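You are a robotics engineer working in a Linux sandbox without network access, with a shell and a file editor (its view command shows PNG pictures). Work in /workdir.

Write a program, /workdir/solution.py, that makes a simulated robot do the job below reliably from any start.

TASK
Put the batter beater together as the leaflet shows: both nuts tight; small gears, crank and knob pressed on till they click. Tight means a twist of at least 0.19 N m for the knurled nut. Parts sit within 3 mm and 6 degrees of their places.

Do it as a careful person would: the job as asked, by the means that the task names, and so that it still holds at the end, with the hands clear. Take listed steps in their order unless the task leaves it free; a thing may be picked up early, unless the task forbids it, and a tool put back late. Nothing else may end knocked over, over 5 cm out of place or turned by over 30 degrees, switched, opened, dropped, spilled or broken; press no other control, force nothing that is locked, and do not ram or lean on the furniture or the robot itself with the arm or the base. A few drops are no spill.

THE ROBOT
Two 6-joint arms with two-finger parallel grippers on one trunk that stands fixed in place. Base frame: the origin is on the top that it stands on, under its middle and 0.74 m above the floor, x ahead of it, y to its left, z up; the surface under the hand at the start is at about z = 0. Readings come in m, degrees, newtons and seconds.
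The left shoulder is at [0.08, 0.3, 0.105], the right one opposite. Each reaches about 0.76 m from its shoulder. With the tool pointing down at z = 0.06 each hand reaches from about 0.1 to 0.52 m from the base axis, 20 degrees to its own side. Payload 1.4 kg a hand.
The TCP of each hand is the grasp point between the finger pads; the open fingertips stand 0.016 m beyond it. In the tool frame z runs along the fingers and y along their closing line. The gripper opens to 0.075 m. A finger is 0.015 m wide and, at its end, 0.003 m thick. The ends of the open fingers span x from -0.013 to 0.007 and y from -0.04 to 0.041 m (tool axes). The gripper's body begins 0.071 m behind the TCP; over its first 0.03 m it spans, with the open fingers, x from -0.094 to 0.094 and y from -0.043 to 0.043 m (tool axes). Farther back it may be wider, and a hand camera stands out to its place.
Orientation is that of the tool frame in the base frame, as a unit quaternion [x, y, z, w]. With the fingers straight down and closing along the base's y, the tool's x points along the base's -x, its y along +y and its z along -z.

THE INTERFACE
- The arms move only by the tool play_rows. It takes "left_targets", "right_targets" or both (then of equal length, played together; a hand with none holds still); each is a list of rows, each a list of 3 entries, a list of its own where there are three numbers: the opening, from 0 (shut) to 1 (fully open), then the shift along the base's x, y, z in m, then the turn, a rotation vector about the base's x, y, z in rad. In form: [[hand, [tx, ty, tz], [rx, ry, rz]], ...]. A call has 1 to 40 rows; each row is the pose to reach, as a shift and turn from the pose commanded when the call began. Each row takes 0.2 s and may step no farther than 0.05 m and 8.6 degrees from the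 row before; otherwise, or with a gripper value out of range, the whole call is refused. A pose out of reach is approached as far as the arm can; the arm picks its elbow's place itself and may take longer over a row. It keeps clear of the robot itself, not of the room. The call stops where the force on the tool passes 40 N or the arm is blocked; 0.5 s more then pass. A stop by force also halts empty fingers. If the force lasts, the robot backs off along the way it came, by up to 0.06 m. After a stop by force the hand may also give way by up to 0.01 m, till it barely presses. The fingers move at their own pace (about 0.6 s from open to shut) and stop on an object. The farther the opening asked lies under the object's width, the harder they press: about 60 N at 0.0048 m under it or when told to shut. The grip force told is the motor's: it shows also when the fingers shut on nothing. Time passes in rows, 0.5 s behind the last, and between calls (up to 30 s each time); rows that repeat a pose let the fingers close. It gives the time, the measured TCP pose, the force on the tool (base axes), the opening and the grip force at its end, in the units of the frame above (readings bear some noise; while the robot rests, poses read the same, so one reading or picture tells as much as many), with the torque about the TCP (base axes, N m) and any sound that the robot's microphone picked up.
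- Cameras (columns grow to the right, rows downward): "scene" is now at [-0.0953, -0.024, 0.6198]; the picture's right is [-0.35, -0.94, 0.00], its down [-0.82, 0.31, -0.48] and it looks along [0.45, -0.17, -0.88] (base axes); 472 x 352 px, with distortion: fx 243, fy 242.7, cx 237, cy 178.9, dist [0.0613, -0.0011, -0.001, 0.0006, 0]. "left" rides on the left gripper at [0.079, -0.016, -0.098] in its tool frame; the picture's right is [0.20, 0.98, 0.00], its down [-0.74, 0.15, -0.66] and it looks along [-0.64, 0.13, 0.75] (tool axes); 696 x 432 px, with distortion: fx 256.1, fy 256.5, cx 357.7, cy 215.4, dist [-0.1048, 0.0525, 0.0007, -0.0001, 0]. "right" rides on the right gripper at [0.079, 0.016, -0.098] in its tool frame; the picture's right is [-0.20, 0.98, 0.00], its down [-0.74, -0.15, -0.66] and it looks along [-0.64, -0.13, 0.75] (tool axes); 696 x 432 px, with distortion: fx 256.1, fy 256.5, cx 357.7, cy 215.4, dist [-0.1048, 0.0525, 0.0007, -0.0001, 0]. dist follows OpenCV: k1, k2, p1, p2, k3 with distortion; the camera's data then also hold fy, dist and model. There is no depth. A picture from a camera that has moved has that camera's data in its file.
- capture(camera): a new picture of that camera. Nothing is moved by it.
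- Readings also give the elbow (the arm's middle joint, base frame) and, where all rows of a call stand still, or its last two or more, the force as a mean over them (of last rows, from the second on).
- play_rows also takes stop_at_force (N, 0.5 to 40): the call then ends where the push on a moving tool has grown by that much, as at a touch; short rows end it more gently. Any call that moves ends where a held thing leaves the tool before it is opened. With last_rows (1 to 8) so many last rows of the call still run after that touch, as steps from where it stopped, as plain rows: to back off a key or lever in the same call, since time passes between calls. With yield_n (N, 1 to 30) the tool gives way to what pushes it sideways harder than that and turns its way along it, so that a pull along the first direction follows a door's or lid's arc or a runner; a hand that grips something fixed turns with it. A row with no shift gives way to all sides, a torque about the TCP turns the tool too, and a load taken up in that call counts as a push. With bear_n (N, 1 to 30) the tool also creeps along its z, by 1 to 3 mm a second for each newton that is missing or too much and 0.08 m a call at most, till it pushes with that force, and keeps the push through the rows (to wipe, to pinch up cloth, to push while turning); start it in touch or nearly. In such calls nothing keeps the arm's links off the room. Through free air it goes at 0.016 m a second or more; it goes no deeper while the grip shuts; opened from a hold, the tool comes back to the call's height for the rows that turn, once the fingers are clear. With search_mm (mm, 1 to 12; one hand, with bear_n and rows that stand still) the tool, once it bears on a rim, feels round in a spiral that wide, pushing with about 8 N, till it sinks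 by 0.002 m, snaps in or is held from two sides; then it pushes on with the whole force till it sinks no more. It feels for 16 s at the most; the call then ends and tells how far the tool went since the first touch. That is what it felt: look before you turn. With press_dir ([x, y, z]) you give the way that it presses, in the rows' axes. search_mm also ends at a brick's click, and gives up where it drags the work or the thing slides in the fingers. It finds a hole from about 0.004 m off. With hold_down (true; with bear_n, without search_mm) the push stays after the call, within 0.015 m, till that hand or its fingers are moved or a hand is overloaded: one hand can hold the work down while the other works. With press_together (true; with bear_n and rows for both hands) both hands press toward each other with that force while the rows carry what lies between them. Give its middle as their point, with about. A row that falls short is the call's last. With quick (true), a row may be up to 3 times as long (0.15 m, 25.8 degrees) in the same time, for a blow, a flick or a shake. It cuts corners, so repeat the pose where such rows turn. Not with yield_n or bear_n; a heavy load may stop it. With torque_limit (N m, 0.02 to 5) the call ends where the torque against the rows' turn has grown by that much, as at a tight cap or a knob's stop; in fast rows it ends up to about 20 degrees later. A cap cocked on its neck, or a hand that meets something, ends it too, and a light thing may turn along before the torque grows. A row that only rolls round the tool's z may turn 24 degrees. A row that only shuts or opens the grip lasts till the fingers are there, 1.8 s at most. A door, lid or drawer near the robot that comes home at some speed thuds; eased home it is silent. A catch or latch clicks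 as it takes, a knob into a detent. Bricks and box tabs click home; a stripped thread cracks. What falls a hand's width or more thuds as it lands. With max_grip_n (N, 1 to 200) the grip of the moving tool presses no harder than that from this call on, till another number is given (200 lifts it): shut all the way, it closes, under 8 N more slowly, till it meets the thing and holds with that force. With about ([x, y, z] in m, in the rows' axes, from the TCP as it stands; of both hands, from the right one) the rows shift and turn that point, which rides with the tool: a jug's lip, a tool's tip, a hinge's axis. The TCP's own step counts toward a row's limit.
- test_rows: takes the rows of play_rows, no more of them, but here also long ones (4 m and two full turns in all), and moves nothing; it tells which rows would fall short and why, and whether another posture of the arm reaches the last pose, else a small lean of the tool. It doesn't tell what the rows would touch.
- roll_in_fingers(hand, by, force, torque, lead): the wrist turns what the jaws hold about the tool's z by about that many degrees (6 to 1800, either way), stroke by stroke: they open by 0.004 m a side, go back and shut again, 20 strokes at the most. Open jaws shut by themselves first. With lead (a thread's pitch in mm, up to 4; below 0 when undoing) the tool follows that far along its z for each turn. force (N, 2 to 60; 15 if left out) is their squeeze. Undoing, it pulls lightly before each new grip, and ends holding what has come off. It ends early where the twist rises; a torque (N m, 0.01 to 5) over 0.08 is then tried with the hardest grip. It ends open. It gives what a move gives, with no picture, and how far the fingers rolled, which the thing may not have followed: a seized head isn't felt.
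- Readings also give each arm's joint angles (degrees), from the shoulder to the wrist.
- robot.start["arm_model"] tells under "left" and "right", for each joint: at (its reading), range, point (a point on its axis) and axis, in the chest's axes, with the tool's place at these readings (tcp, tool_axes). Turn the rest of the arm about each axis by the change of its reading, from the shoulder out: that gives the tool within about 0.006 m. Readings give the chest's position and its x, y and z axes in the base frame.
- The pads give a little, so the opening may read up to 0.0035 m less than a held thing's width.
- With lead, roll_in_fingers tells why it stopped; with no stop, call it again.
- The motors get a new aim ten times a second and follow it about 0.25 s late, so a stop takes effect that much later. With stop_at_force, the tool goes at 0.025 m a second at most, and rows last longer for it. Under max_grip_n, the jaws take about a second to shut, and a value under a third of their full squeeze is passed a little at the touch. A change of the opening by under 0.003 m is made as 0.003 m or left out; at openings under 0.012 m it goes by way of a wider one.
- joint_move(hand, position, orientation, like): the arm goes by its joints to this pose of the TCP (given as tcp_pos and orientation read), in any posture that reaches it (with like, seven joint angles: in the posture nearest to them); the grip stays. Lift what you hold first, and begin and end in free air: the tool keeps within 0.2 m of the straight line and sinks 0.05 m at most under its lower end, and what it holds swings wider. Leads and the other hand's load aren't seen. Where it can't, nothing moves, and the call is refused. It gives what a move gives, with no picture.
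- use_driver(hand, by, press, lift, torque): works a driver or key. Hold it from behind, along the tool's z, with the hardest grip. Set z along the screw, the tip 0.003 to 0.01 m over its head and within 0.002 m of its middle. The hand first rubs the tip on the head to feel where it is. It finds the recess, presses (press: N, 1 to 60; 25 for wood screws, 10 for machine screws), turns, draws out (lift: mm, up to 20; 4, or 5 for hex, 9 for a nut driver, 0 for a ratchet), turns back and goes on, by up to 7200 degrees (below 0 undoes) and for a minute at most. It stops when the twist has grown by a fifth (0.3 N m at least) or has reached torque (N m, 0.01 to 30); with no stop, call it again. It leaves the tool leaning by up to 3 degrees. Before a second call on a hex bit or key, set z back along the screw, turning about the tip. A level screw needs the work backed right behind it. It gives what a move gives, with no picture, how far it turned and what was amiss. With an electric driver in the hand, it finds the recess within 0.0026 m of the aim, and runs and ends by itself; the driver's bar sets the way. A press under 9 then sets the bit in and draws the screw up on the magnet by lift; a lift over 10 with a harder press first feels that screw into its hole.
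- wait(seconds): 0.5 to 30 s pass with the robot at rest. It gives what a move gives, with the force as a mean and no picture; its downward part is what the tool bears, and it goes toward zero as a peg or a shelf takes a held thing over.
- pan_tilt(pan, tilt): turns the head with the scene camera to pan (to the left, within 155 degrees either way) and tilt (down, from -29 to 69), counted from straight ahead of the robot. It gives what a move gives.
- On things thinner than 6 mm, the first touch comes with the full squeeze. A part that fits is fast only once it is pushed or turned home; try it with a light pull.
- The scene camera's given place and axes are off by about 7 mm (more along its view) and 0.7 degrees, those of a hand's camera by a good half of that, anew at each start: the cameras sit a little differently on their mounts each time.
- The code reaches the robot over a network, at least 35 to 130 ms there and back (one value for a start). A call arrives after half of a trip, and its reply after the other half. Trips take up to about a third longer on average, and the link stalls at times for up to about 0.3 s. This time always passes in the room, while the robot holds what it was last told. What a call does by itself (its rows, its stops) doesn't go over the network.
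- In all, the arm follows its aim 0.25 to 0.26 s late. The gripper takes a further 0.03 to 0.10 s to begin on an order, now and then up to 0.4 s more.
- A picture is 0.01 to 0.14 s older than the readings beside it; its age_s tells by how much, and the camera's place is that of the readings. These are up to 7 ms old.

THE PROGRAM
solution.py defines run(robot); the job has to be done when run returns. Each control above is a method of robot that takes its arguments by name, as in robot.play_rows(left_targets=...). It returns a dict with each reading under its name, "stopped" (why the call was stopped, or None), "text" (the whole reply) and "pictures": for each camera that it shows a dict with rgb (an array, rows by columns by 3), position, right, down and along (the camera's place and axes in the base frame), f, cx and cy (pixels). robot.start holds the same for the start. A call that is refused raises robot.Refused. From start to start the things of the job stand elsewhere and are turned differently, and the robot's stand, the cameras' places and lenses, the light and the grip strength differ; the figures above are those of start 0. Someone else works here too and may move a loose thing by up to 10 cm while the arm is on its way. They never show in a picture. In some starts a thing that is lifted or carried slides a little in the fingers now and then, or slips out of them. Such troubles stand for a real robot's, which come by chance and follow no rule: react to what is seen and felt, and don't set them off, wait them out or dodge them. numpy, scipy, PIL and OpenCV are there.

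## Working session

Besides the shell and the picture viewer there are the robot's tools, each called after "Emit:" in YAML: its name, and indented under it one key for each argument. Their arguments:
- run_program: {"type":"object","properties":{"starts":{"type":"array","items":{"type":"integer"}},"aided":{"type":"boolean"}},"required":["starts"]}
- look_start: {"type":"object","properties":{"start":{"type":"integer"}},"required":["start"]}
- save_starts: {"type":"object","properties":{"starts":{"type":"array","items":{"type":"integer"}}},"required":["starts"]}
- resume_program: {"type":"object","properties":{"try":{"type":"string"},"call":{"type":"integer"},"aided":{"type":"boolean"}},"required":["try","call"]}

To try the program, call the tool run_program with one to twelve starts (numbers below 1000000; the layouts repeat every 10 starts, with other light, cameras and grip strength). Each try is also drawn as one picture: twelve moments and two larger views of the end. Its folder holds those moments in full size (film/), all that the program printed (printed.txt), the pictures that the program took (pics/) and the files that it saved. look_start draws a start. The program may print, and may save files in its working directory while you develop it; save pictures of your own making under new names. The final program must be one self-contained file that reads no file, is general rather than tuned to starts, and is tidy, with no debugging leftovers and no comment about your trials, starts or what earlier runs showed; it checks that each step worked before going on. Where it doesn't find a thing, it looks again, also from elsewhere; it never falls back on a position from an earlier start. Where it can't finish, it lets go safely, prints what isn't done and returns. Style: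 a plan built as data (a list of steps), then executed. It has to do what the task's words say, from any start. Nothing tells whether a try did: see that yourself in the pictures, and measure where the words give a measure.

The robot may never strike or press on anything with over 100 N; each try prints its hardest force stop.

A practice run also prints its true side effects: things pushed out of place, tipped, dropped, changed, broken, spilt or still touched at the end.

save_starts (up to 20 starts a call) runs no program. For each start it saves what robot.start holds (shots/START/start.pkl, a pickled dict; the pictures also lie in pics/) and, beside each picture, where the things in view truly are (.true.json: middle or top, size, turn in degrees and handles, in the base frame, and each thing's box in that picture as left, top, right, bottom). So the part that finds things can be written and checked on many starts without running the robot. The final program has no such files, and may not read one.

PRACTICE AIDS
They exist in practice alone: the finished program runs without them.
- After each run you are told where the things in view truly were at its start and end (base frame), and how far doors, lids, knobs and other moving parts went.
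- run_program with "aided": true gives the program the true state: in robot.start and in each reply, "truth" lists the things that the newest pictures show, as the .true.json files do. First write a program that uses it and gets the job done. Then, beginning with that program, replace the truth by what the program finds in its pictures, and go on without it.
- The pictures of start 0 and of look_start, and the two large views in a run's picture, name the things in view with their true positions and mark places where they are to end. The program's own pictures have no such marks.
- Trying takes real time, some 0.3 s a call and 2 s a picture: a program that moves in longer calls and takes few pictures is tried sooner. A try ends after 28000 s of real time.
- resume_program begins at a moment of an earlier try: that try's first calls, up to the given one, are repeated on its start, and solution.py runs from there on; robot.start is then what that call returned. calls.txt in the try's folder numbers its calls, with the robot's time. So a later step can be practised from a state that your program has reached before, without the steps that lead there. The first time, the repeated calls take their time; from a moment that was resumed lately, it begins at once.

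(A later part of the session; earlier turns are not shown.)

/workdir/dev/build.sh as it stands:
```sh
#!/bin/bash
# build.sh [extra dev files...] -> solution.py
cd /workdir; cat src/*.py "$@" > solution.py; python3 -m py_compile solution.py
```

```bash
cd /workdir; dev/build.sh; wc solution.py; diff -r src src_034 && echo same; grep -n -i "truth\|debug\|trial\|start [0-9]\|open(\|pickle\|imwrite\|Dev\b" solution.py | head; awk '{ if (length($0) > 140) print FILENAME": "FNR": "length($0) }' solution.py | head; grep -n "#" solution.py | head -60; python3 -m pyflakes solution.py 2>&1 | head; diff -r src_032 src | grep -c '^[<>]'; free -m; nproc; ps aux --sort=-rss | head -5
```

```text
  2607  16381 135574 solution.py
same
1361:    The robot refuses to come near itself by its own reckoning of where its arms are, so that counts beside the truth.
1627:    def trial(self, kind, pose, pictures, spread):
1652:        fits = [self.trial(kind, shift((perch + rest) * Z) @ self.room.resting(shape, pose), pictures, spread)
1658:            fit = self.trial(kind, fit.pose(fit.things[0][1]), pictures, 1.5 * np.array(spread))
2032:    def best(self, thing, trials):
2035:        for handicap, add in trials:
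31:# ---------------------------------------------------------------- geometry
97:# ---------------------------------------------------------------- solid models
474:# ---------------------------------------------------------------- kinematics
628:# ---------------------------------------------------------------- pictures and fitting
884:# ---------------------------------------------------------------- calibration
1020:# ---------------------------------------------------------------- driving the robot
1245:# ---------------------------------------------------------------- the room, and keeping clear of it
1445:# ---------------------------------------------------------------- finding things on the table
1663:            if kind == "beater":  # any straight edge passes for its shaft, so its bows have to show as well
1720:# ---------------------------------------------------------------- choosing grasps
1942:# ---------------------------------------------------------------- looking closely
2061:# ---------------------------------------------------------------- doing the job
2100:    # ---- moving
2116:    # ---- finding things
2272:    # ---- handling parts
2380:    # ---- putting parts on
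2502:    # ---- whole steps
2564:# ---------------------------------------------------------------- the plan
python3.13: No module named pyflakes
99
               total        used        free      shared  buff/cache   available
Mem:            3984         381        3296          13         562        3602
Swap:              0           0           0
2
USER       PID %CPU %MEM    VSZ   RSS TTY      STAT START   TIME COMMAND
root         1  0.6  0.3  67368 15504 ?        S<Ll Dec25   8:23 /process_api --firecracker-init --addr 0.0.0.0:2024 --max-ws-buffer-size 32768 --block-local-connections --log-vsock-port 5002 --control-vsock-port 5001 --listen-vsock-port 2024 --tcp-readiness-only --auth-required
agent    17271  0.0  0.1   7112  4232 ?        R    17:50   0:00 ps aux --sort=-rss
agent      444  0.0  0.0   6076  3580 ?        Ss   Dec25   0:01 bash /dev/fd/3
```

```bash
cd /workdir; diff -r src_032 src
```

```text
diff -r src_032/b2_shapes.py src/b2_shapes.py
19a20
> POT_RADIUS, POT_FLOOR = 65 * MM, 3 * MM
diff -r src_032/d_vision.py src/d_vision.py
248,249c248,249
<     def support(self, number):
<         """How well a thing's outline is borne out (0 to 1), and how much of it is in sight."""
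---
>     def support(self, number, first_piece=0):
>         """How well a thing's outline, from one of its pieces on, is borne out (0 to 1), and how much of it is in sight."""
253,254c253,255
<             total += (strengths * np.exp(-0.5 * (places / 0.9) ** 2)).max(axis=1) @ trace["weights"]
<             mass += trace["weights"].sum()
---
>             weights = trace["weights"] * (trace["rows"][:, -1] >= first_piece)
>             total += (strengths * np.exp(-0.5 * (places / 0.9) ** 2)).max(axis=1) @ weights
>             mass += weights.sum()
diff -r src_032/g_room.py src/g_room.py
58c58,59
<         self.rig, self.things, self.clutter = rig, [], np.zeros((0, 3))
---
>         self.rig, self.things, self.missed = rig, [], []
>         self.leaflets = self.clutter = np.zeros((0, 3))
60c61,66
<         self.missed = []
---
> 
>     def add(self, thing):
>         """Takes in a thing that was found; a large one may have passed for clutter till now."""
>         self.things.append(thing)
>         if thing.kind in LARGE:
>             self.clutter = self.clutter[~within(self.clutter, thing.cloud, 0.03)]
72c78,80
<         """Below 1 where a thing of this kind was looked for in vain before, or where no hand could take it."""
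---
>         """0 within a leaflet; below 1 where a thing of this kind was looked for in vain before, or where no hand could take it."""
>         if np.mean(cKDTree(self.leaflets).query(thing.cloud, distance_upper_bound=6 * MM)[0] < 1) > 0.25:
>             return 0
75a84,87
>     def in_pot(self, thing):
>         pot = self.first("pot")
>         return pot is not None and pot is not thing and np.linalg.norm((thing.middle - pot.middle)[:2]) < POT_RADIUS
> 
92a105
>         clouds += [self.leaflets, self.clutter, [(9, 9, 9)]]
94c107
<         return Space(self, arm, np.vstack(clouds + [self.clutter, [(9, 9, 9)]]), other.mirrored(PARKED) if parked else other.q)
---
>         return Space(self, arm, np.vstack(clouds), other.mirrored(PARKED) if parked else other.q)
diff -r src_032/h_finding.py src/h_finding.py
6a7
> SHAFT_MARKS = np.outer(np.linspace(0.025, 0.11, 7), Z)
80c81
<                 picture.features = table_features(picture)
---
>                 picture.features = np.float16(table_features(picture))
88c89,90
<             layer[seen] = sample(picture.features, pixels[seen])
---
>             if seen.any():
>                 layer[seen] = sample(np.float32(picture.features), pixels[seen])
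123c125
<             strengths = np.empty((count, *signs.shape), np.float32)
---
>             strengths = np.empty((count, *signs.shape), np.float16)
141a144,178
>     def shaft_signs(self, poses, pictures):
>         """For each of many poses of a beater: how well the flanks of its shaft agree with some pictures."""
>         marks, signs = carry(poses, SHAFT_MARKS), np.zeros(len(poses))
>         for picture, side in itertools.product(pictures, (1, -1)):
>             aside = unit(np.cross(poses[:, None, :3, 2], marks - picture.pose[:3, 3]))
>             pixels = picture.project(marks + side * np.where(SHAFT_MARKS[:, 2:] < 0.09, 5.8 * MM, 2.9 * MM) * aside)
>             normals = unit(np.gradient(pixels, axis=1)) @ [[0, 1], [-1, 0]]
>             signs += picture.agreement(pixels.reshape(-1, 2), normals.reshape(-1, 2)).reshape(-1, len(SHAFT_MARKS)).sum(axis=1)
>         return signs
> 
>     def leaning_beaters(self, pot):
>         """Rough poses, the likeliest first, in which a beater may stand, lean or lie in the pot."""
>         rng, pictures = self.room.rng, self.best_views(pot.middle + 0.03 * Z)
>         spread = np.array([0.05, 0.05, 1.2, 1.2])
>         stances = spread * rng.uniform(-1, 1, (60000, 4))
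>         for scatter in (0.05, 0.025, 0.012, 0):
>             lean = np.linalg.norm(stances[:, 2:], axis=1)
>             poses = turns(2, np.arctan2(stances[:, 3], stances[:, 2])) @ turns(1, lean)
>             poses[:, :3, 3] = np.c_[stances[:, :2], POT_FLOOR + 22 * MM * np.sin(lean)]
>             marks = carry(poses, SHAFT_MARKS)
>             fits = ((np.linalg.norm(marks[..., :2], axis=-1) < POT_RADIUS - 3 * MM) | (marks[..., 2] > pot.shape.height)).all(axis=1)
>             best = np.flatnonzero(fits)[np.argsort(-self.shaft_signs(pot.pose @ poses[fits], pictures))[:600]]
>             stances = stances[best].repeat(15, axis=0) + scatter * spread * rng.standard_normal((15 * len(best), 4))
>         for _ in range(6):
>             if len(best):
>                 yield pot.pose @ poses[best[0]]
>                 best = best[np.linalg.norm(marks[best] - marks[best[0]], axis=-1).mean(axis=1) > 0.012]
> 
>     def candidates(self, kind, perches):
>         """Rough poses for each place where a thing may be, with its height above the floor."""
>         pot = self.room.first("pot")
>         if kind == "beater" and pot and pot.base:
>             yield from (([pose], pot.pose[2, 3] + POT_FLOOR) for pose in self.leaning_beaters(pot))
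>         yield from ((poses, perch) for perch in perches for poses in self.hints(kind, perch))
> 
183a221,222
>             if kind == "beater":  # any straight edge passes for its shaft, so its bows have to show as well
>                 support = min(support, fit.support(0, first_piece=1)[0])
194c233
<             for poses, perch in ((poses, perch) for perch in perches for poses in self.hints(kind, perch)):
---
>             for poses, perch in self.candidates(kind, perches):
203c242
<             believed = merit * self.room.credit(thing) ** 0.5 > 0.55
---
>             believed = merit * self.room.credit(thing) ** 0.5 > (0.45 if thing.kind == "pot" else 0.55)
205c244
<                 self.room.things.append(thing)
---
>                 self.room.add(thing)
208c247
<         """Points on all that stands on the table besides the things that were found."""
---
>         """Points on the leaflets, and on all else that stands on the table besides the things that were found."""
221,222c260,261
<             bare = np.maximum(likeness(picture.features * np.float32([0.5, 1, 1, 1]), np.zeros(3)),
<                               likeness(picture.features, LOOKS["board"].colour))
---
>             features = np.float32(picture.features)
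>             bare = np.maximum(likeness(features * np.float32([0.5, 1, 1, 1]), np.zeros(3)), likeness(features, LOOKS["board"].colour))
224c263
<         return thinned(np.vstack([feet[brown & (rise < 0)] + LEVELS[1] * Z, leaflets, columns[free < 2]]), 6 * MM)
---
>         return thinned(leaflets, 6 * MM), thinned(np.vstack([feet[brown & (rise < 0)] + LEVELS[1] * Z, columns[free < 2]]), 6 * MM)
diff -r src_032/i_planning.py src/i_planning.py
149c149
<     others = np.vstack([other.cloud for other in room.things if other is not thing] + [room.clutter])
---
>     others = np.vstack([other.cloud for other in room.things if other is not thing] + [room.leaflets, room.clutter])
diff -r src_032/k_job.py src/k_job.py
84c84,85
<         room.clutter = Search(room, pictures).clutter(calibration.landmarks.points([picture.pose for picture in pictures]))
---
>         landmarks = calibration.landmarks.points([picture.pose for picture in pictures])
>         room.leaflets, room.clutter = Search(room, pictures).clutter(landmarks)
258,259c259,260
<         """Lifts what an arm has taken, and looks how it lies in the fingers."""
<         arm.line(shift(ABOVE * Z) @ arm.tool)
---
>         """Lifts what an arm has taken, out of the pot if it was there, and looks how it lies in the fingers."""
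>         arm.line(shift(ABOVE * (2 if self.room.in_pot(arm.load) else 1) * Z) @ arm.tool)
```

Emit:
run_program:
  starts: [60,61,62,63,64,65,66,67,68]

```text
start 60: the program ran to its end; ended at 2234 s after 1234 calls; force stops 0; side effects: none; picture: runs/037_start60/film.png
truly, at the start (base frame, m): beater stand middle [0.264, -0.14, 0.082], turned -18.0 degrees; beating pot middle [0.246, 0.104, 0.043], turned -92.0 degrees; gear bridge middle [0.432, 0.105, 0.029], turned -90.0 degrees; drive gear middle [0.395, -0.526, 0.023], turned -6.0 degrees; gear cover middle [0.508, 0.105, 0.021], turned -90.0 degrees; wire beater middle [0.314, -0.292, 0.065], turned 141.0 degrees; spacer sleeve middle [0.175, -0.394, 0.011], turned -179.0 degrees; wire beater middle [0.491, -0.085, 0.057], turned 42.0 degrees; spacer sleeve middle [0.242, -0.447, 0.019], turned 54.0 degrees; crank arm middle [0.282, -0.569, 0.009], turned 34.0 degrees; crank knob middle [0.503, -0.505, 0.012], turned -98.0 degrees; small gear middle [0.36, 0.044, 0.009], turned 173.0 degrees; knurled nut middle [0.417, -0.375, 0.014], turned -174.0 degrees; small gear middle [0.189, -0.276, 0.009], turned 15.0 degrees; knurled nut middle [0.545, -0.412, 0.006], turned -141.0 degrees; short divider middle [0.288, -0.652, 0.051], turned 0.0 degrees
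truly, at the end (base frame, m): beater stand middle [0.264, -0.14, 0.082], turned -18.0 degrees; beating pot middle [0.263, -0.14, 0.059], turned -18.0 degrees; gear bridge middle [0.264, -0.14, 0.123], turned -18.0 degrees; drive gear middle [0.264, -0.14, 0.142], turned 17.0 degrees; gear cover middle [0.263, -0.139, 0.144], turned -17.0 degrees; wire beater middle [0.295, -0.15, 0.077], turned 157.0 degrees; crank arm middle [0.282, -0.569, 0.009], turned 34.0 degrees; crank knob middle [0.503, -0.505, 0.012], turned -98.0 degrees; knurled nut middle [0.176, -0.112, 0.154], turned -104.0 degrees; knurled nut middle [0.351, -0.168, 0.154], turned -148.0 degrees; short divider middle [0.288, -0.652, 0.051], turned 0.0 degrees; beater parts board middle [0.373, -0.368, 0.018], turned -90.0 degrees; short divider middle [0.288, -0.694, 0.051], turned 0.0 degrees; short divider middle [0.288, -0.736, 0.051], turned 0.0 degrees; divider rack middle [0.323, -0.715, 0.017], turned -90.0 degrees; long divider middle [0.373, -0.715, 0.051], turned -90.0 degrees
crank: the crank is not where it was
crank: the crank is not where it was
crank: the crank is not where it was
crank: the crank is not where it was
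crank: the crank is not where it was
crank: the crank is not where it was
crank: the crank is not where it was
crank: no crank was found
Stopping: the crank could not be put on.
Not done: crank, knob.

start 61: the program ran to its end; ended at 1652 s after 884 calls; force stops 0; side effects: none; picture: runs/037_start61/film.png
truly, at the start (base frame, m): beater stand middle [0.319, -0.069, 0.082], turned -88.0 degrees; beating pot middle [0.271, 0.236, 0.043], turned -119.0 degrees; gear bridge middle [0.432, 0.155, 0.029], turned -90.0 degrees; drive gear middle [0.488, -0.143, 0.023], turned -82.0 degrees; gear cover middle [0.508, 0.155, 0.021], turned -90.0 degrees; wire beater middle [0.359, -0.479, 0.057], turned -35.0 degrees; spacer sleeve middle [0.496, -0.01, 0.011], turned -13.0 degrees; wire beater middle [0.49, -0.48, 0.057], turned -90.0 degrees; spacer sleeve middle [0.461, -0.022, 0.011], turned 178.0 degrees; crank arm middle [0.299, -0.283, 0.017], turned 18.0 degrees; crank knob middle [0.273, -0.392, 0.02], turned 3.0 degrees; small gear middle [0.193, -0.224, 0.009], turned 82.0 degrees; knurled nut middle [0.431, -0.487, 0.006], turned 161.0 degrees; small gear middle [0.154, -0.032, 0.009], turned -40.0 degrees; knurled nut middle [0.202, -0.364, 0.006], turned 43.0 degrees; short divider middle [0.288, -0.602, 0.051], turned 0.0 degrees
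truly, at the end (base frame, m): beater stand middle [0.319, -0.069, 0.082], turned -88.0 degrees; beating pot middle [0.32, -0.069, 0.059], turned 92.0 degrees; gear bridge middle [0.319, -0.069, 0.123], turned -88.0 degrees; drive gear middle [0.319, -0.069, 0.142], turned -62.0 degrees; gear cover middle [0.319, -0.068, 0.144], turned -88.0 degrees; wire beater middle [0.321, -0.102, 0.077], turned 16.0 degrees; spacer sleeve middle [0.316, 0.023, 0.129], turned -27.0 degrees; wire beater middle [0.318, -0.037, 0.077], turned -27.0 degrees; crank arm middle [0.312, -0.042, 0.17], turned 104.0 degrees; crank knob middle [0.305, -0.013, 0.187], turned 177.0 degrees; knurled nut middle [0.323, -0.161, 0.154], turned -159.0 degrees; knurled nut middle [0.315, 0.023, 0.154], turned 157.0 degrees; short divider middle [0.288, -0.602, 0.051], turned 0.0 degrees; short divider middle [0.288, -0.644, 0.051], turned 0.0 degrees; short divider middle [0.288, -0.686, 0.051], turned 0.0 degrees; beater parts board middle [0.373, -0.318, 0.018], turned -90.0 degrees
The batter beater is put together.

start 62: the program ran to its end; ended at 1671 s after 892 calls; force stops 0; side effects: none; picture: runs/037_start62/film.png
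truly, at the start (base frame, m): beater stand middle [0.309, -0.079, 0.082], turned -90.0 degrees; beating pot middle [0.246, 0.171, 0.043], turned -11.0 degrees; gear bridge middle [0.432, 0.105, 0.029], turned -90.0 degrees; drive gear middle [0.441, -0.222, 0.023], turned -166.0 degrees; gear cover middle [0.508, 0.105, 0.021], turned -90.0 degrees; wire beater middle [0.449, -0.139, 0.057], turned -89.0 degrees; spacer sleeve middle [0.293, -0.525, 0.011], turned 84.0 degrees; wire beater middle [0.457, -0.058, 0.057], turned -38.0 degrees; spacer sleeve middle [0.43, -0.474, 0.019], turned -136.0 degrees; crank arm middle [0.355, -0.443, 0.017], turned 124.0 degrees; crank knob middle [0.246, -0.444, 0.02], turned 147.0 degrees; small gear middle [0.387, -0.298, 0.017], turned 93.0 degrees; knurled nut middle [0.186, -0.017, 0.006], turned 168.0 degrees; small gear middle [0.538, -0.465, 0.009], turned 103.0 degrees; knurled nut middle [0.157, -0.315, 0.006], turned 172.0 degrees; short divider middle [0.288, -0.652, 0.051], turned 0.0 degrees
truly, at the end (base frame, m): beater stand middle [0.309, -0.079, 0.082], turned -90.0 degrees; beating pot middle [0.31, -0.079, 0.059], turned -90.0 degrees; gear bridge middle [0.309, -0.079, 0.123], turned -90.0 degrees; drive gear middle [0.31, -0.079, 0.142], turned -111.0 degrees; gear cover middle [0.309, -0.079, 0.144], turned -90.0 degrees; wire beater middle [0.309, -0.047, 0.077], turned -98.0 degrees; spacer sleeve middle [0.309, 0.014, 0.13], turned -172.0 degrees; wire beater middle [0.31, -0.112, 0.077], turned -57.0 degrees; crank arm middle [0.298, -0.054, 0.17], turned 114.0 degrees; crank knob middle [0.286, -0.026, 0.187], turned -158.0 degrees; knurled nut middle [0.31, 0.013, 0.154], turned -175.0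 degrees; knurled nut middle [0.309, -0.171, 0.154], turned -116.0 degrees; short divider middle [0.288, -0.652, 0.051], turned 0.0 degrees; beater parts board middle [0.364, -0.378, 0.018], turned -92.0 degrees; short divider middle [0.288, -0.694, 0.051], turned 0.0 degrees; short divider middle [0.288, -0.736, 0.051], turned 0.0 degrees
second nut: the right arm fell short
second nut: the left arm fell short
crank: the left arm was stopped: stopped in row 1 (left hand): the arm was blocked (hand on something outside); the commanded pose is now the measured one
The batter beater is put together.

start 63: the program ran to its end; ended at 1723 s after 968 calls; force stops 0; side effects: none; picture: runs/037_start63/film.png
truly, at the start (base frame, m): beater stand middle [0.214, 0.025, 0.082], turned 14.0 degrees; beating pot middle [0.263, 0.284, 0.043], turned 103.0 degrees; gear bridge middle [0.432, 0.205, 0.029], turned -90.0 degrees; drive gear middle [0.575, -0.344, 0.023], turned 75.0 degrees; gear cover middle [0.508, 0.205, 0.021], turned -90.0 degrees; wire beater middle [0.149, -0.119, 0.057], turned -126.0 degrees; spacer sleeve middle [0.409, 0.018, 0.011], turned 77.0 degrees; wire beater middle [0.319, -0.173, 0.065], turned -34.0 degrees; spacer sleeve middle [0.122, -0.256, 0.011], turned -73.0 degrees; crank arm middle [0.219, -0.437, 0.009], turned 29.0 degrees; crank knob middle [0.175, -0.249, 0.012], turned -72.0 degrees; small gear middle [0.428, -0.372, 0.017], turned 21.0 degrees; knurled nut middle [0.487, -0.051, 0.006], turned 0.0 degrees; small gear middle [0.366, -0.36, 0.017], turned 57.0 degrees; knurled nut middle [0.412, -0.329, 0.014], turned -76.0 degrees; beater parts board middle [0.373, -0.268, 0.018], turned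 -90.0 degrees
truly, at the end (base frame, m): beater stand middle [0.214, 0.025, 0.082], turned 14.0 degrees; beating pot middle [0.215, 0.025, 0.059], turned -166.0 degrees; gear bridge middle [0.214, 0.025, 0.123], turned -166.0 degrees; drive gear middle [0.215, 0.025, 0.142], turned 127.0 degrees; gear cover middle [0.214, 0.026, 0.144], turned 14.0 degrees; wire beater middle [0.183, 0.017, 0.077], turned -120.0 degrees; wire beater middle [0.246, 0.033, 0.077], turned 23.0 degrees; crank arm middle [0.189, 0.016, 0.17], turned -162.0 degrees; crank knob middle [0.16, 0.007, 0.187], turned -131.0 degrees; knurled nut middle [0.304, 0.047, 0.154], turned 3.0 degrees; knurled nut middle [0.125, 0.003, 0.154], turned -6.0 degrees; short divider middle [0.288, -0.552, 0.051], turned 0.0 degrees; short divider middle [0.288, -0.594, 0.051], turned 0.0 degrees; short divider middle [0.288, -0.636, 0.051], turned 0.0 degrees; short divider middle [0.288, -0.678, 0.051], turned 0.0 degrees; divider rack middle [0.323, -0.615, 0.017], turned -90.0 degrees
first nut: the nut is not where it was
The batter beater is put together.

start 64: the program ran to its end; ended at 1744 s after 939 calls; force stops 0; side effects: none; picture: runs/037_start64/film.png
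truly, at the start (base frame, m): beater stand middle [0.199, 0.12, 0.082], turned 174.0 degrees; beating pot middle [0.26, 0.44, 0.043], turned -102.0 degrees; gear bridge middle [0.328, 0.252, 0.012], turned 177.0 degrees; drive gear middle [0.42, -0.234, 0.028], turned -175.0 degrees; gear cover middle [0.508, 0.355, 0.021], turned -90.0 degrees; wire beater middle [0.592, -0.194, 0.057], turned -84.0 degrees; spacer sleeve middle [0.129, -0.02, 0.011], turned 79.0 degrees; wire beater middle [0.487, 0.095, 0.057], turned -156.0 degrees; spacer sleeve middle [0.481, -0.209, 0.019], turned 131.0 degrees; crank arm middle [0.284, -0.166, 0.017], turned -60.0 degrees; crank knob middle [0.416, 0.022, 0.012], turned 115.0 degrees; small gear middle [0.17, -0.32, 0.009], turned 105.0 degrees; knurled nut middle [0.487, 0.026, 0.006], turned -28.0 degrees; small gear middle [0.502, -0.118, 0.017], turned 147.0 degrees; knurled nut middle [0.079, -0.035, 0.006], turned 53.0 degrees; plate rest middle [0.47, 0.355, 0.009], turned -90.0 degrees
truly, at the end (base frame, m): beater stand middle [0.199, 0.12, 0.082], turned 174.0 degrees; beating pot middle [0.199, 0.12, 0.059], turned 174.0 degrees; gear bridge middle [0.199, 0.12, 0.123], turned 174.0 degrees; drive gear middle [0.199, 0.12, 0.142], turned -105.0 degrees; gear cover middle [0.2, 0.12, 0.144], turned 174.0 degrees; wire beater middle [0.232, 0.117, 0.077], turned 7.0 degrees; wire beater middle [0.167, 0.123, 0.077], turned -162.0 degrees; crank arm middle [0.172, 0.122, 0.17], turned 176.0 degrees; crank knob middle [0.141, 0.124, 0.187], turned -137.0 degrees; knurled nut middle [0.108, 0.13, 0.154], turned -85.0 degrees; knurled nut middle [0.291, 0.11, 0.154], turned -9.0 degrees; short divider middle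 [0.288, -0.486, 0.051], turned 0.0 degrees; short divider middle [0.288, -0.444, 0.051], turned 0.0 degrees; short divider middle [0.288, -0.528, 0.051], turned 0.0 degrees; short divider middle [0.288, -0.402, 0.051], turned 0.0 degrees; divider rack middle [0.323, -0.465, 0.017], turned -90.0 degrees
knob: the right arm was stopped: stopped in row 4 (right hand): the arm was blocked; the commanded pose is now the measured one
knob: the knob is not yet fast on its seat
The batter beater is put together.

start 65: the program ran to its end; ended at 1990 s after 1030 calls; force stops 0; side effects: none; picture: runs/037_start65/film.png
truly, at the start (base frame, m): beater stand middle [0.216, -0.121, 0.082], turned -2.0 degrees; beating pot middle [0.261, 0.251, 0.043], turned -72.0 degrees; gear bridge middle [0.307, 0.04, 0.012], turned -11.0 degrees; drive gear middle [0.426, -0.222, 0.031], turned 80.0 degrees; gear cover middle [0.478, 0.176, 0.021], turned -86.0 degrees; wire beater middle [0.236, -0.463, 0.057], turned 85.0 degrees; spacer sleeve middle [0.236, -0.385, 0.019], turned -79.0 degrees; wire beater middle [0.621, -0.355, 0.015], turned 28.0 degrees; spacer sleeve middle [0.426, -0.159, 0.011], turned 132.0 degrees; crank arm middle [0.503, -0.052, 0.009], turned 50.0 degrees; crank knob middle [0.492, -0.238, 0.019], turned 40.0 degrees; small gear middle [0.374, -0.127, 0.009], turned 24.0 degrees; knurled nut middle [0.364, -0.227, 0.014], turned -72.0 degrees; small gear middle [0.509, -0.177, 0.009], turned 73.0 degrees; knurled nut middle [0.443, -0.421, 0.014], turned -60.0 degrees; beater parts board middle [0.373, -0.318, 0.018], turned -90.0 degrees
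truly, at the end (base frame, m): beater stand middle [0.216, -0.121, 0.082], turned -2.0 degrees; beating pot middle [0.216, -0.121, 0.059], turned 178.0 degrees; gear bridge middle [0.216, -0.121, 0.123], turned -2.0 degrees; drive gear middle [0.215, -0.12, 0.142], turned 92.0 degrees; gear cover middle [0.216, -0.12, 0.144], turned -2.0 degrees; wire beater middle [0.184, -0.12, 0.077], turned 162.0 degrees; spacer sleeve middle [0.308, -0.124, 0.13], turned 9.0 degrees; wire beater middle [0.248, -0.122, 0.077], turned 118.0 degrees; crank arm middle [0.243, -0.117, 0.17], turned 7.0 degrees; crank knob middle [0.273, -0.113, 0.187], turned 172.0 degrees; knurled nut middle [0.308, -0.123, 0.154], turned -31.0 degrees; small gear middle [0.248, -0.122, 0.13], turned 70.0 degrees; knurled nut middle [0.124, -0.118, 0.154], turned -34.0 degrees; short divider middle [0.288, -0.602, 0.051], turned 0.0 degrees; short divider middle [0.288, -0.644, 0.051], turned 0.0 degrees; short divider middle [0.288, -0.686, 0.051], turned 0.0 degrees
second nut: the nut is not where it was
second nut: the right arm was stopped: stopped in row 4 (right hand): the held thing left the tool; the commanded pose is now the measured one
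The batter beater is put together.

start 66: the program ran to its end; ended at 1912 s after 979 calls; force stops 0; side effects: none; picture: runs/037_start66/film.png
truly, at the start (base frame, m): beater stand middle [0.268, -0.064, 0.082], turned 70.0 degrees; beating pot middle [0.253, 0.203, 0.043], turned -99.0 degrees; gear bridge middle [0.43, 0.157, 0.028], turned 90.0 degrees; drive gear middle [0.438, -0.18, 0.023], turned -29.0 degrees; gear cover middle [0.496, 0.081, 0.021], turned -94.0 degrees; wire beater middle [0.465, -0.577, 0.015], turned -169.0 degrees; spacer sleeve middle [0.256, -0.489, 0.008], turned 5.0 degrees; wire beater middle [0.399, -0.335, 0.065], turned 38.0 degrees; spacer sleeve middle [0.521, -0.155, 0.011], turned -165.0 degrees; crank arm middle [0.466, -0.107, 0.009], turned 163.0 degrees; crank knob middle [0.483, -0.444, 0.02], turned 5.0 degrees; small gear middle [0.38, -0.275, 0.017], turned 157.0 degrees; knurled nut middle [0.488, -0.382, 0.014], turned -179.0 degrees; knurled nut middle [0.274, -0.554, 0.006], turned -132.0 degrees; beater parts board middle [0.373, -0.368, 0.018], turned -90.0 degrees; plate rest middle [0.458, 0.083, 0.009], turned -94.0 degrees
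truly, at the end (base frame, m): beater stand middle [0.268, -0.064, 0.082], turned 70.0 degrees; beating pot middle [0.268, -0.064, 0.059], turned -110.0 degrees; gear bridge middle [0.268, -0.064, 0.123], turned 70.0 degrees; drive gear middle [0.268, -0.064, 0.142], turned 8.0 degrees; gear cover middle [0.268, -0.064, 0.144], turned -110.0 degrees; wire beater middle [0.279, -0.033, 0.077], turned -125.0 degrees; spacer sleeve middle [0.299, 0.023, 0.129], turned 132.0 degrees; wire beater middle [0.257, -0.094, 0.077], turned 95.0 degrees; crank arm middle [0.273, -0.037, 0.17], turned 78.0 degrees; crank knob middle [0.28, -0.007, 0.187], turned -69.0 degrees; knurled nut middle [0.299, 0.023, 0.154], turned -157.0 degrees; knurled nut middle [0.236, -0.15, 0.154], turned -76.0 degrees; short divider middle [0.288, -0.652, 0.051], turned 0.0 degrees; beater parts board middle [0.373, -0.368, 0.018], turned -90.0 degrees; short divider middle [0.288, -0.694, 0.051], turned 0.0 degrees; short divider middle [0.288, -0.736, 0.051], turned 0.0 degrees
crank: the crank is not where it was
crank: the crank is not where it was
The batter beater is put together.

start 67: the program ran to its end; ended at 1780 s after 938 calls; force stops 0; side effects: none; picture: runs/037_start67/film.png
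truly, at the start (base frame, m): beater stand middle [0.324, 0.128, 0.082], turned -88.0 degrees; beating pot middle [0.279, 0.458, 0.043], turned -62.0 degrees; gear bridge middle [0.432, 0.355, 0.029], turned -90.0 degrees; drive gear middle [0.145, 0.042, 0.023], turned 47.0 degrees; gear cover middle [0.508, 0.355, 0.021], turned -90.0 degrees; wire beater middle [0.457, -0.03, 0.065], turned -117.0 degrees; spacer sleeve middle [0.469, -0.214, 0.019], turned -16.0 degrees; wire beater middle [0.301, -0.145, 0.065], turned 110.0 degrees; spacer sleeve middle [0.178, -0.24, 0.011], turned 51.0 degrees; crank arm middle [0.139, 0.127, 0.009], turned 154.0 degrees; crank knob middle [0.295, -0.229, 0.017], turned -118.0 degrees; small gear middle [0.219, 0.025, 0.009], turned -66.0 degrees; knurled nut middle [0.434, 0.216, 0.006], turned 7.0 degrees; small gear middle [0.414, -0.272, 0.009], turned -120.0 degrees; knurled nut middle [0.123, -0.117, 0.006], turned -168.0 degrees; plate rest middle [0.47, 0.355, 0.009], turned -90.0 degrees
truly, at the end (base frame, m): beater stand middle [0.324, 0.128, 0.082], turned -88.0 degrees; beating pot middle [0.323, 0.127, 0.059], turned -88.0 degrees; gear bridge middle [0.324, 0.128, 0.123], turned 92.0 degrees; drive gear middle [0.324, 0.128, 0.142], turned 62.0 degrees; gear cover middle [0.324, 0.128, 0.144], turned 92.0 degrees; wire beater middle [0.324, 0.095, 0.077], turned -129.0 degrees; wire beater middle [0.322, 0.16, 0.077], turned 135.0 degrees; crank arm middle [0.318, 0.155, 0.17], turned 101.0 degrees; crank knob middle [0.313, 0.184, 0.187], turned -141.0 degrees; knurled nut middle [0.326, 0.036, 0.154], turned -10.0 degrees; knurled nut middle [0.321, 0.22, 0.154], turned -93.0 degrees; short divider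 middle [0.288, -0.444, 0.051], turned 0.0 degrees; short divider middle [0.288, -0.486, 0.051], turned 0.0 degrees; short divider middle [0.288, -0.402, 0.051], turned 0.0 degrees; short divider middle [0.288, -0.528, 0.051], turned 0.0 degrees; divider rack middle [0.323, -0.465, 0.017], turned -90.0 degrees
crank: the crank is not where it was
knob: the right arm was stopped: stopped in row 4 (right hand): the arm was blocked; the commanded pose is now the measured one
The batter beater is put together.

start 68: the program ran to its end; ended at 1838 s after 991 calls; force stops 0; side effects: none; picture: runs/037_start68/film.png
truly, at the start (base frame, m): beater stand middle [0.318, 0.24, 0.082], turned -90.0 degrees; beating pot middle [0.218, 0.493, 0.043], turned 148.0 degrees; gear bridge middle [0.432, 0.455, 0.029], turned -90.0 degrees; drive gear middle [0.15, 0.033, 0.023], turned -37.0 degrees; gear cover middle [0.508, 0.455, 0.021], turned -90.0 degrees; wire beater middle [0.457, 0.275, 0.057], turned 69.0 degrees; spacer sleeve middle [0.214, 0.259, 0.011], turned 162.0 degrees; wire beater middle [0.459, 0.166, 0.057], turned 8.0 degrees; spacer sleeve middle [0.205, 0.321, 0.011], turned -13.0 degrees; crank arm middle [0.187, -0.175, 0.009], turned 76.0 degrees; crank knob middle [0.36, 0.108, 0.012], turned 73.0 degrees; small gear middle [0.474, -0.178, 0.009], turned -46.0 degrees; knurled nut middle [0.3, 0.002, 0.014], turned -39.0 degrees; small gear middle [0.297, -0.199, 0.009], turned -94.0 degrees; knurled nut middle [0.615, -0.079, 0.006], turned -55.0 degrees; long divider middle [0.373, -0.365, 0.051], turned -90.0 degrees
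truly, at the end (base frame, m): beater stand middle [0.318, 0.24, 0.082], turned -90.0 degrees; beating pot middle [0.318, 0.24, 0.059], turned 90.0 degrees; gear bridge middle [0.318, 0.24, 0.123], turned 90.0 degrees; drive gear middle [0.318, 0.24, 0.142], turned 36.0 degrees; gear cover middle [0.318, 0.241, 0.144], turned 90.0 degrees; wire beater middle [0.318, 0.272, 0.077], turned 45.0 degrees; wire beater middle [0.318, 0.207, 0.077], turned 12.0 degrees; crank arm middle [0.311, 0.266, 0.17], turned 105.0 degrees; crank knob middle [0.303, 0.296, 0.187], turned -147.0 degrees; knurled nut middle [0.318, 0.332, 0.154], turned -9.0 degrees; knurled nut middle [0.318, 0.148, 0.154], turned -116.0 degrees; short divider middle [0.288, -0.428, 0.051], turned 0.0 degrees; short divider middle [0.288, -0.386, 0.051], turned 0.0 degrees; short divider middle [0.288, -0.344, 0.051], turned 0.0 degrees; short divider middle [0.288, -0.302, 0.051], turned 0.0 degrees; gift tin middle [0.318, -0.58, 0.045], turned -90.0 degrees
crank: the right arm was stopped: stopped in row 4 (right hand): the arm was blocked; the commanded pose is now the measured one
The batter beater is put together.
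```

```bash
cd /workdir; cp solution.py /workdir/dev/solution_037.py; cat dev/rp.py; cat dev/s58.py | head -40; ls runs/037_start60; ls runs/037_start60/pics | wc -l; grep -n "" runs/037_start60/calls.txt | sed -n '780,1240p' | awk '{print $1,$2,$3,$4,$5,$6}' | cut -c1-70 | awk 'NR%6==0' | head -90
```

```text
# replay a clean run offline from its pictures: RUN=033_start57
from st import *
import json, cv2, os, copy
RUN=os.environ['RUN'];D=f'/workdir/runs/{RUN}/pics/'
FILES=sorted((f for f in glob.glob(D+'*.png') if '/000_' not in f),key=lambda f:int(os.path.basename(f).split('_')[0]))
def data(f):
    d=json.load(open(f[:-4]+'.json'));d['rgb']=np.ascontiguousarray(cv2.imread(f)[...,::-1]);return d
class Done(Exception): pass
class Replay:
    class Refused(Exception): pass
    def __init__(s):
        s.start=pickle.load(open('/workdir/shots/%s/start.pkl'%RUN.split('start')[1],'rb'));s.n=0;s.job=None;s.last=10**9
    def test_rows(s,**k): return dict(text='')
    def pan_tilt(s,**k): return dict(text='')
    def capture(s,camera):
        f=FILES[s.n];s.n+=1;num=int(os.path.basename(f).split('_')[0])
        if num>s.last: raise Done
        assert camera in f,(camera,f)
        d=data(f)
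        if camera in HANDS:
            arm=s.job.rig.arms[camera];p=Picture(camera,d)
            m=joint_angles(arm.chain.read_base,shift(-arm.camera_drift)@p.pose@inv(arm.chain.read_mount))
            off=np.abs(m-arm.aim).max()/DEG
            if off>4: print('  picture',num,'off by',round(off));arm.aim=m
        return dict(text='',pictures={camera:d})
def fake_play(self,path,**options):
    aims=self.rows_through(path)
    if len(aims):
        prev=np.array([self.aim]+aims);self.aim=aims[-1]
        for a in prev: self.motors=np.clip(self.motors,a-self.droop(a)-FRICTION,a-self.droop(a)+FRICTION)
    self.gap=max(self.opening*WIDEST,self.grasp.width-0.5*MM if self.grasp and self.opening==0 else 0)
Arm.play=fake_play
def make():
    r=Replay();job=Job(r);r.job=job;return r,job
def show(room):
    for t in room.things: print('  ',t.kind,mm(t.middle),np.round(t.pose[2,2],2))
    print('   lacks',[k for k in LOOKS if room.lacks(k)])
class _P(pickle.Pickler):
    def persistent_id(self,o):
        if isinstance(o,Replay): return ('robot',)
        for k,v in SHAPES.items():
            if o is v: return ('shape',k)
        if isinstance(o,type) and G.get(o.__name__) is o and o.__module__=='<run_path>': return ('class',o.__name__)
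        if isinstance(o,Step): return ('step',o.name)
def save(job,name): _P(open(f'/tmp/{name}.pkl','wb')).dump((job,job.rig.robot.n))
def back(name):
    import st
    job,n=st._U(open(f'/tmp/{name}.pkl','rb')).load();r=Replay();r.n=n;r.job=job;job.rig.robot=r;return r,job
def draw(room,f):
    im=np.full((800,1400,3),255,np.uint8);C=room.clutter
    def px(P): return np.c_[700-P[:,1]*1000,780-P[:,0]*1000].astype(int)
    for (u,v),z in zip(px(C),C[:,2]): cv2.circle(im,(u,v),2,(0,int(z*1500),200),-1)
    for t in room.things:
        for u,v in px(t.cloud): cv2.circle(im,(u,v),1,(120,60,0),-1)
    cv2.imwrite(f,im)
if __name__=='__main__':
    r,job=make();job.survey();show(job.room);save(job,RUN+'_survey')
    job.find_things('pot');show(job.room);save(job,RUN+'_found');draw(job.room,f'/workdir/v/{RUN}_map.png')
from rp import *
BYN={int(os.path.basename(f).split('_')[0]):f for f in FILES}
def pic(job,n,gap):
    f=BYN[n];cam=f.split('_')[-1][:-4];p=Picture(cam,data(f))
    for arm in job.arms:
        arm.gap=gap; arm.motors=arm.aim=arm.mirrored(PARKED)
        if arm.hand==cam:
            arm.motors=arm.aim=joint_angles(arm.chain.read_base,shift(-arm.camera_drift)@p.pose@inv(arm.chain.read_mount));p.pose=arm.tool@arm.chain.mount
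    p.joints={a.hand:a.q for a in job.arms};p.gaps={a.hand:a.gap for a in job.arms};p.blockers=robot_solids(job.rig.chains,p)
    for arm in job.arms: arm.motors=arm.aim=arm.mirrored(PARKED)
    return p
def state(second=False):
    r,job=back(RUN+'_found');room=job.room
    def seat(t,step): t.base,t.seat=job.built[step.on],step.seat;t.pose=job.seat(step);job.built[step.name]=t
    seat(room.first('pot'),PLAN[0])
    a,b=sorted(room.loose('beater'),key=lambda t:-t.middle[1]);room.things.remove(a);room.missed.append(a)
    if second: seat(b,PLAN[1])
    return job
def batch(job,lo,hi,gl,gr): return [pic(job,n,gl if 'left' in BYN[n] else gr) for n in BYN if lo<=n<=hi]
SETS=[(False,148,210,.021,.075),(True,306,352,.021,.02),(True,361,408,.021,.02),(True,415,470,.021,.02),(True,476,534,.021,.02),(True,573,630,.021,.02)]
calls.txt
film
film.png
pics
printed.txt
solution.py
650
785:785 1407.0 s test_rows  
791:791 1417.4 s test_rows  
797:797 1428.7 s test_rows  
803:803 1439.1 s test_rows  
809:809 1443.4 s test_rows  
815:815 1450.4 s test_rows  
821:821 1458.3 s test_rows  
827:827 1502.3 s play_rows  
833:833 1508.2 s play_rows  
839:839 1513.7 s play_rows  
845:845 1520.7 s play_rows  
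851:851 1529.4 s play_rows  
857:857 1536.2 s capture  
863:863 1542.1 s capture  
869:869 1548.3 s capture  
875:875 1554.3 s capture  
881:881 1592.6 s test_rows  
887:887 1600.3 s test_rows  
893:893 1606.1 s test_rows  
899:899 1613.2 s test_rows  
905:905 1621.0 s test_rows  
911:911 1632.7 s play_rows  
917:917 1638.7 s play_rows  
923:923 1643.5 s play_rows  
929:929 1651.9 s play_rows  
935:935 1656.2 s play_rows  
941:941 1696.6 s capture  
947:947 1702.3 s capture  
953:953 1708.3 s capture  
959:959 1717.7 s play_rows  
965:965 1727.0 s play_rows  
971:971 1733.6 s capture  
977:977 1740.8 s capture  
983:983 1748.1 s capture  
989:989 1758.5 s capture  
995:995 1763.2 s capture  
1001:1001 1804.0 s test_rows  
1007:1007 1815.1 s capture  
1013:1013 1820.0 s capture  
1019:1019 1828.6 s capture  
1025:1025 1838.8 s play_rows  
1031:1031 1847.3 s capture  
1037:1037 1856.0 s capture  
1043:1043 1861.6 s capture  
1049:1049 1870.5 s capture  
1055:1055 1875.4 s capture  
1061:1061 1916.2 s test_rows  
1067:1067 1922.5 s test_rows  
1073:1073 1928.8 s test_rows  
1079:1079 1938.4 s test_rows  
1085:1085 1946.1 s test_rows  
1091:1091 1957.3 s play_rows  
1097:1097 1962.0 s play_rows  
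1103:1103 1969.3 s test_rows  
1109:1109 1982.4 s capture  
1115:1115 1992.9 s play_rows  
1121:1121 2034.1 s capture  
1127:1127 2043.3 s capture  
1133:1133 2051.8 s play_rows  
1139:1139 2059.8 s play_rows  
1145:1145 2069.2 s play_rows  
1151:1151 2079.2 s capture  
1157:1157 2087.9 s capture  
1163:1163 2094.3 s capture  
1169:1169 2104.3 s capture  
1175:1175 2118.1 s play_rows  
1181:1181 2160.6 s play_rows  
1187:1187 2165.2 s play_rows  
1193:1193 2171.6 s play_rows  
1199:1199 2181.2 s play_rows  
1205:1205 2189.3 s play_rows  
1211:1211 2199.1 s capture  
1217:1217 2207.1 s capture  
1223:1223 2215.0 s capture  
1229:1229 2224.3 s capture  
```

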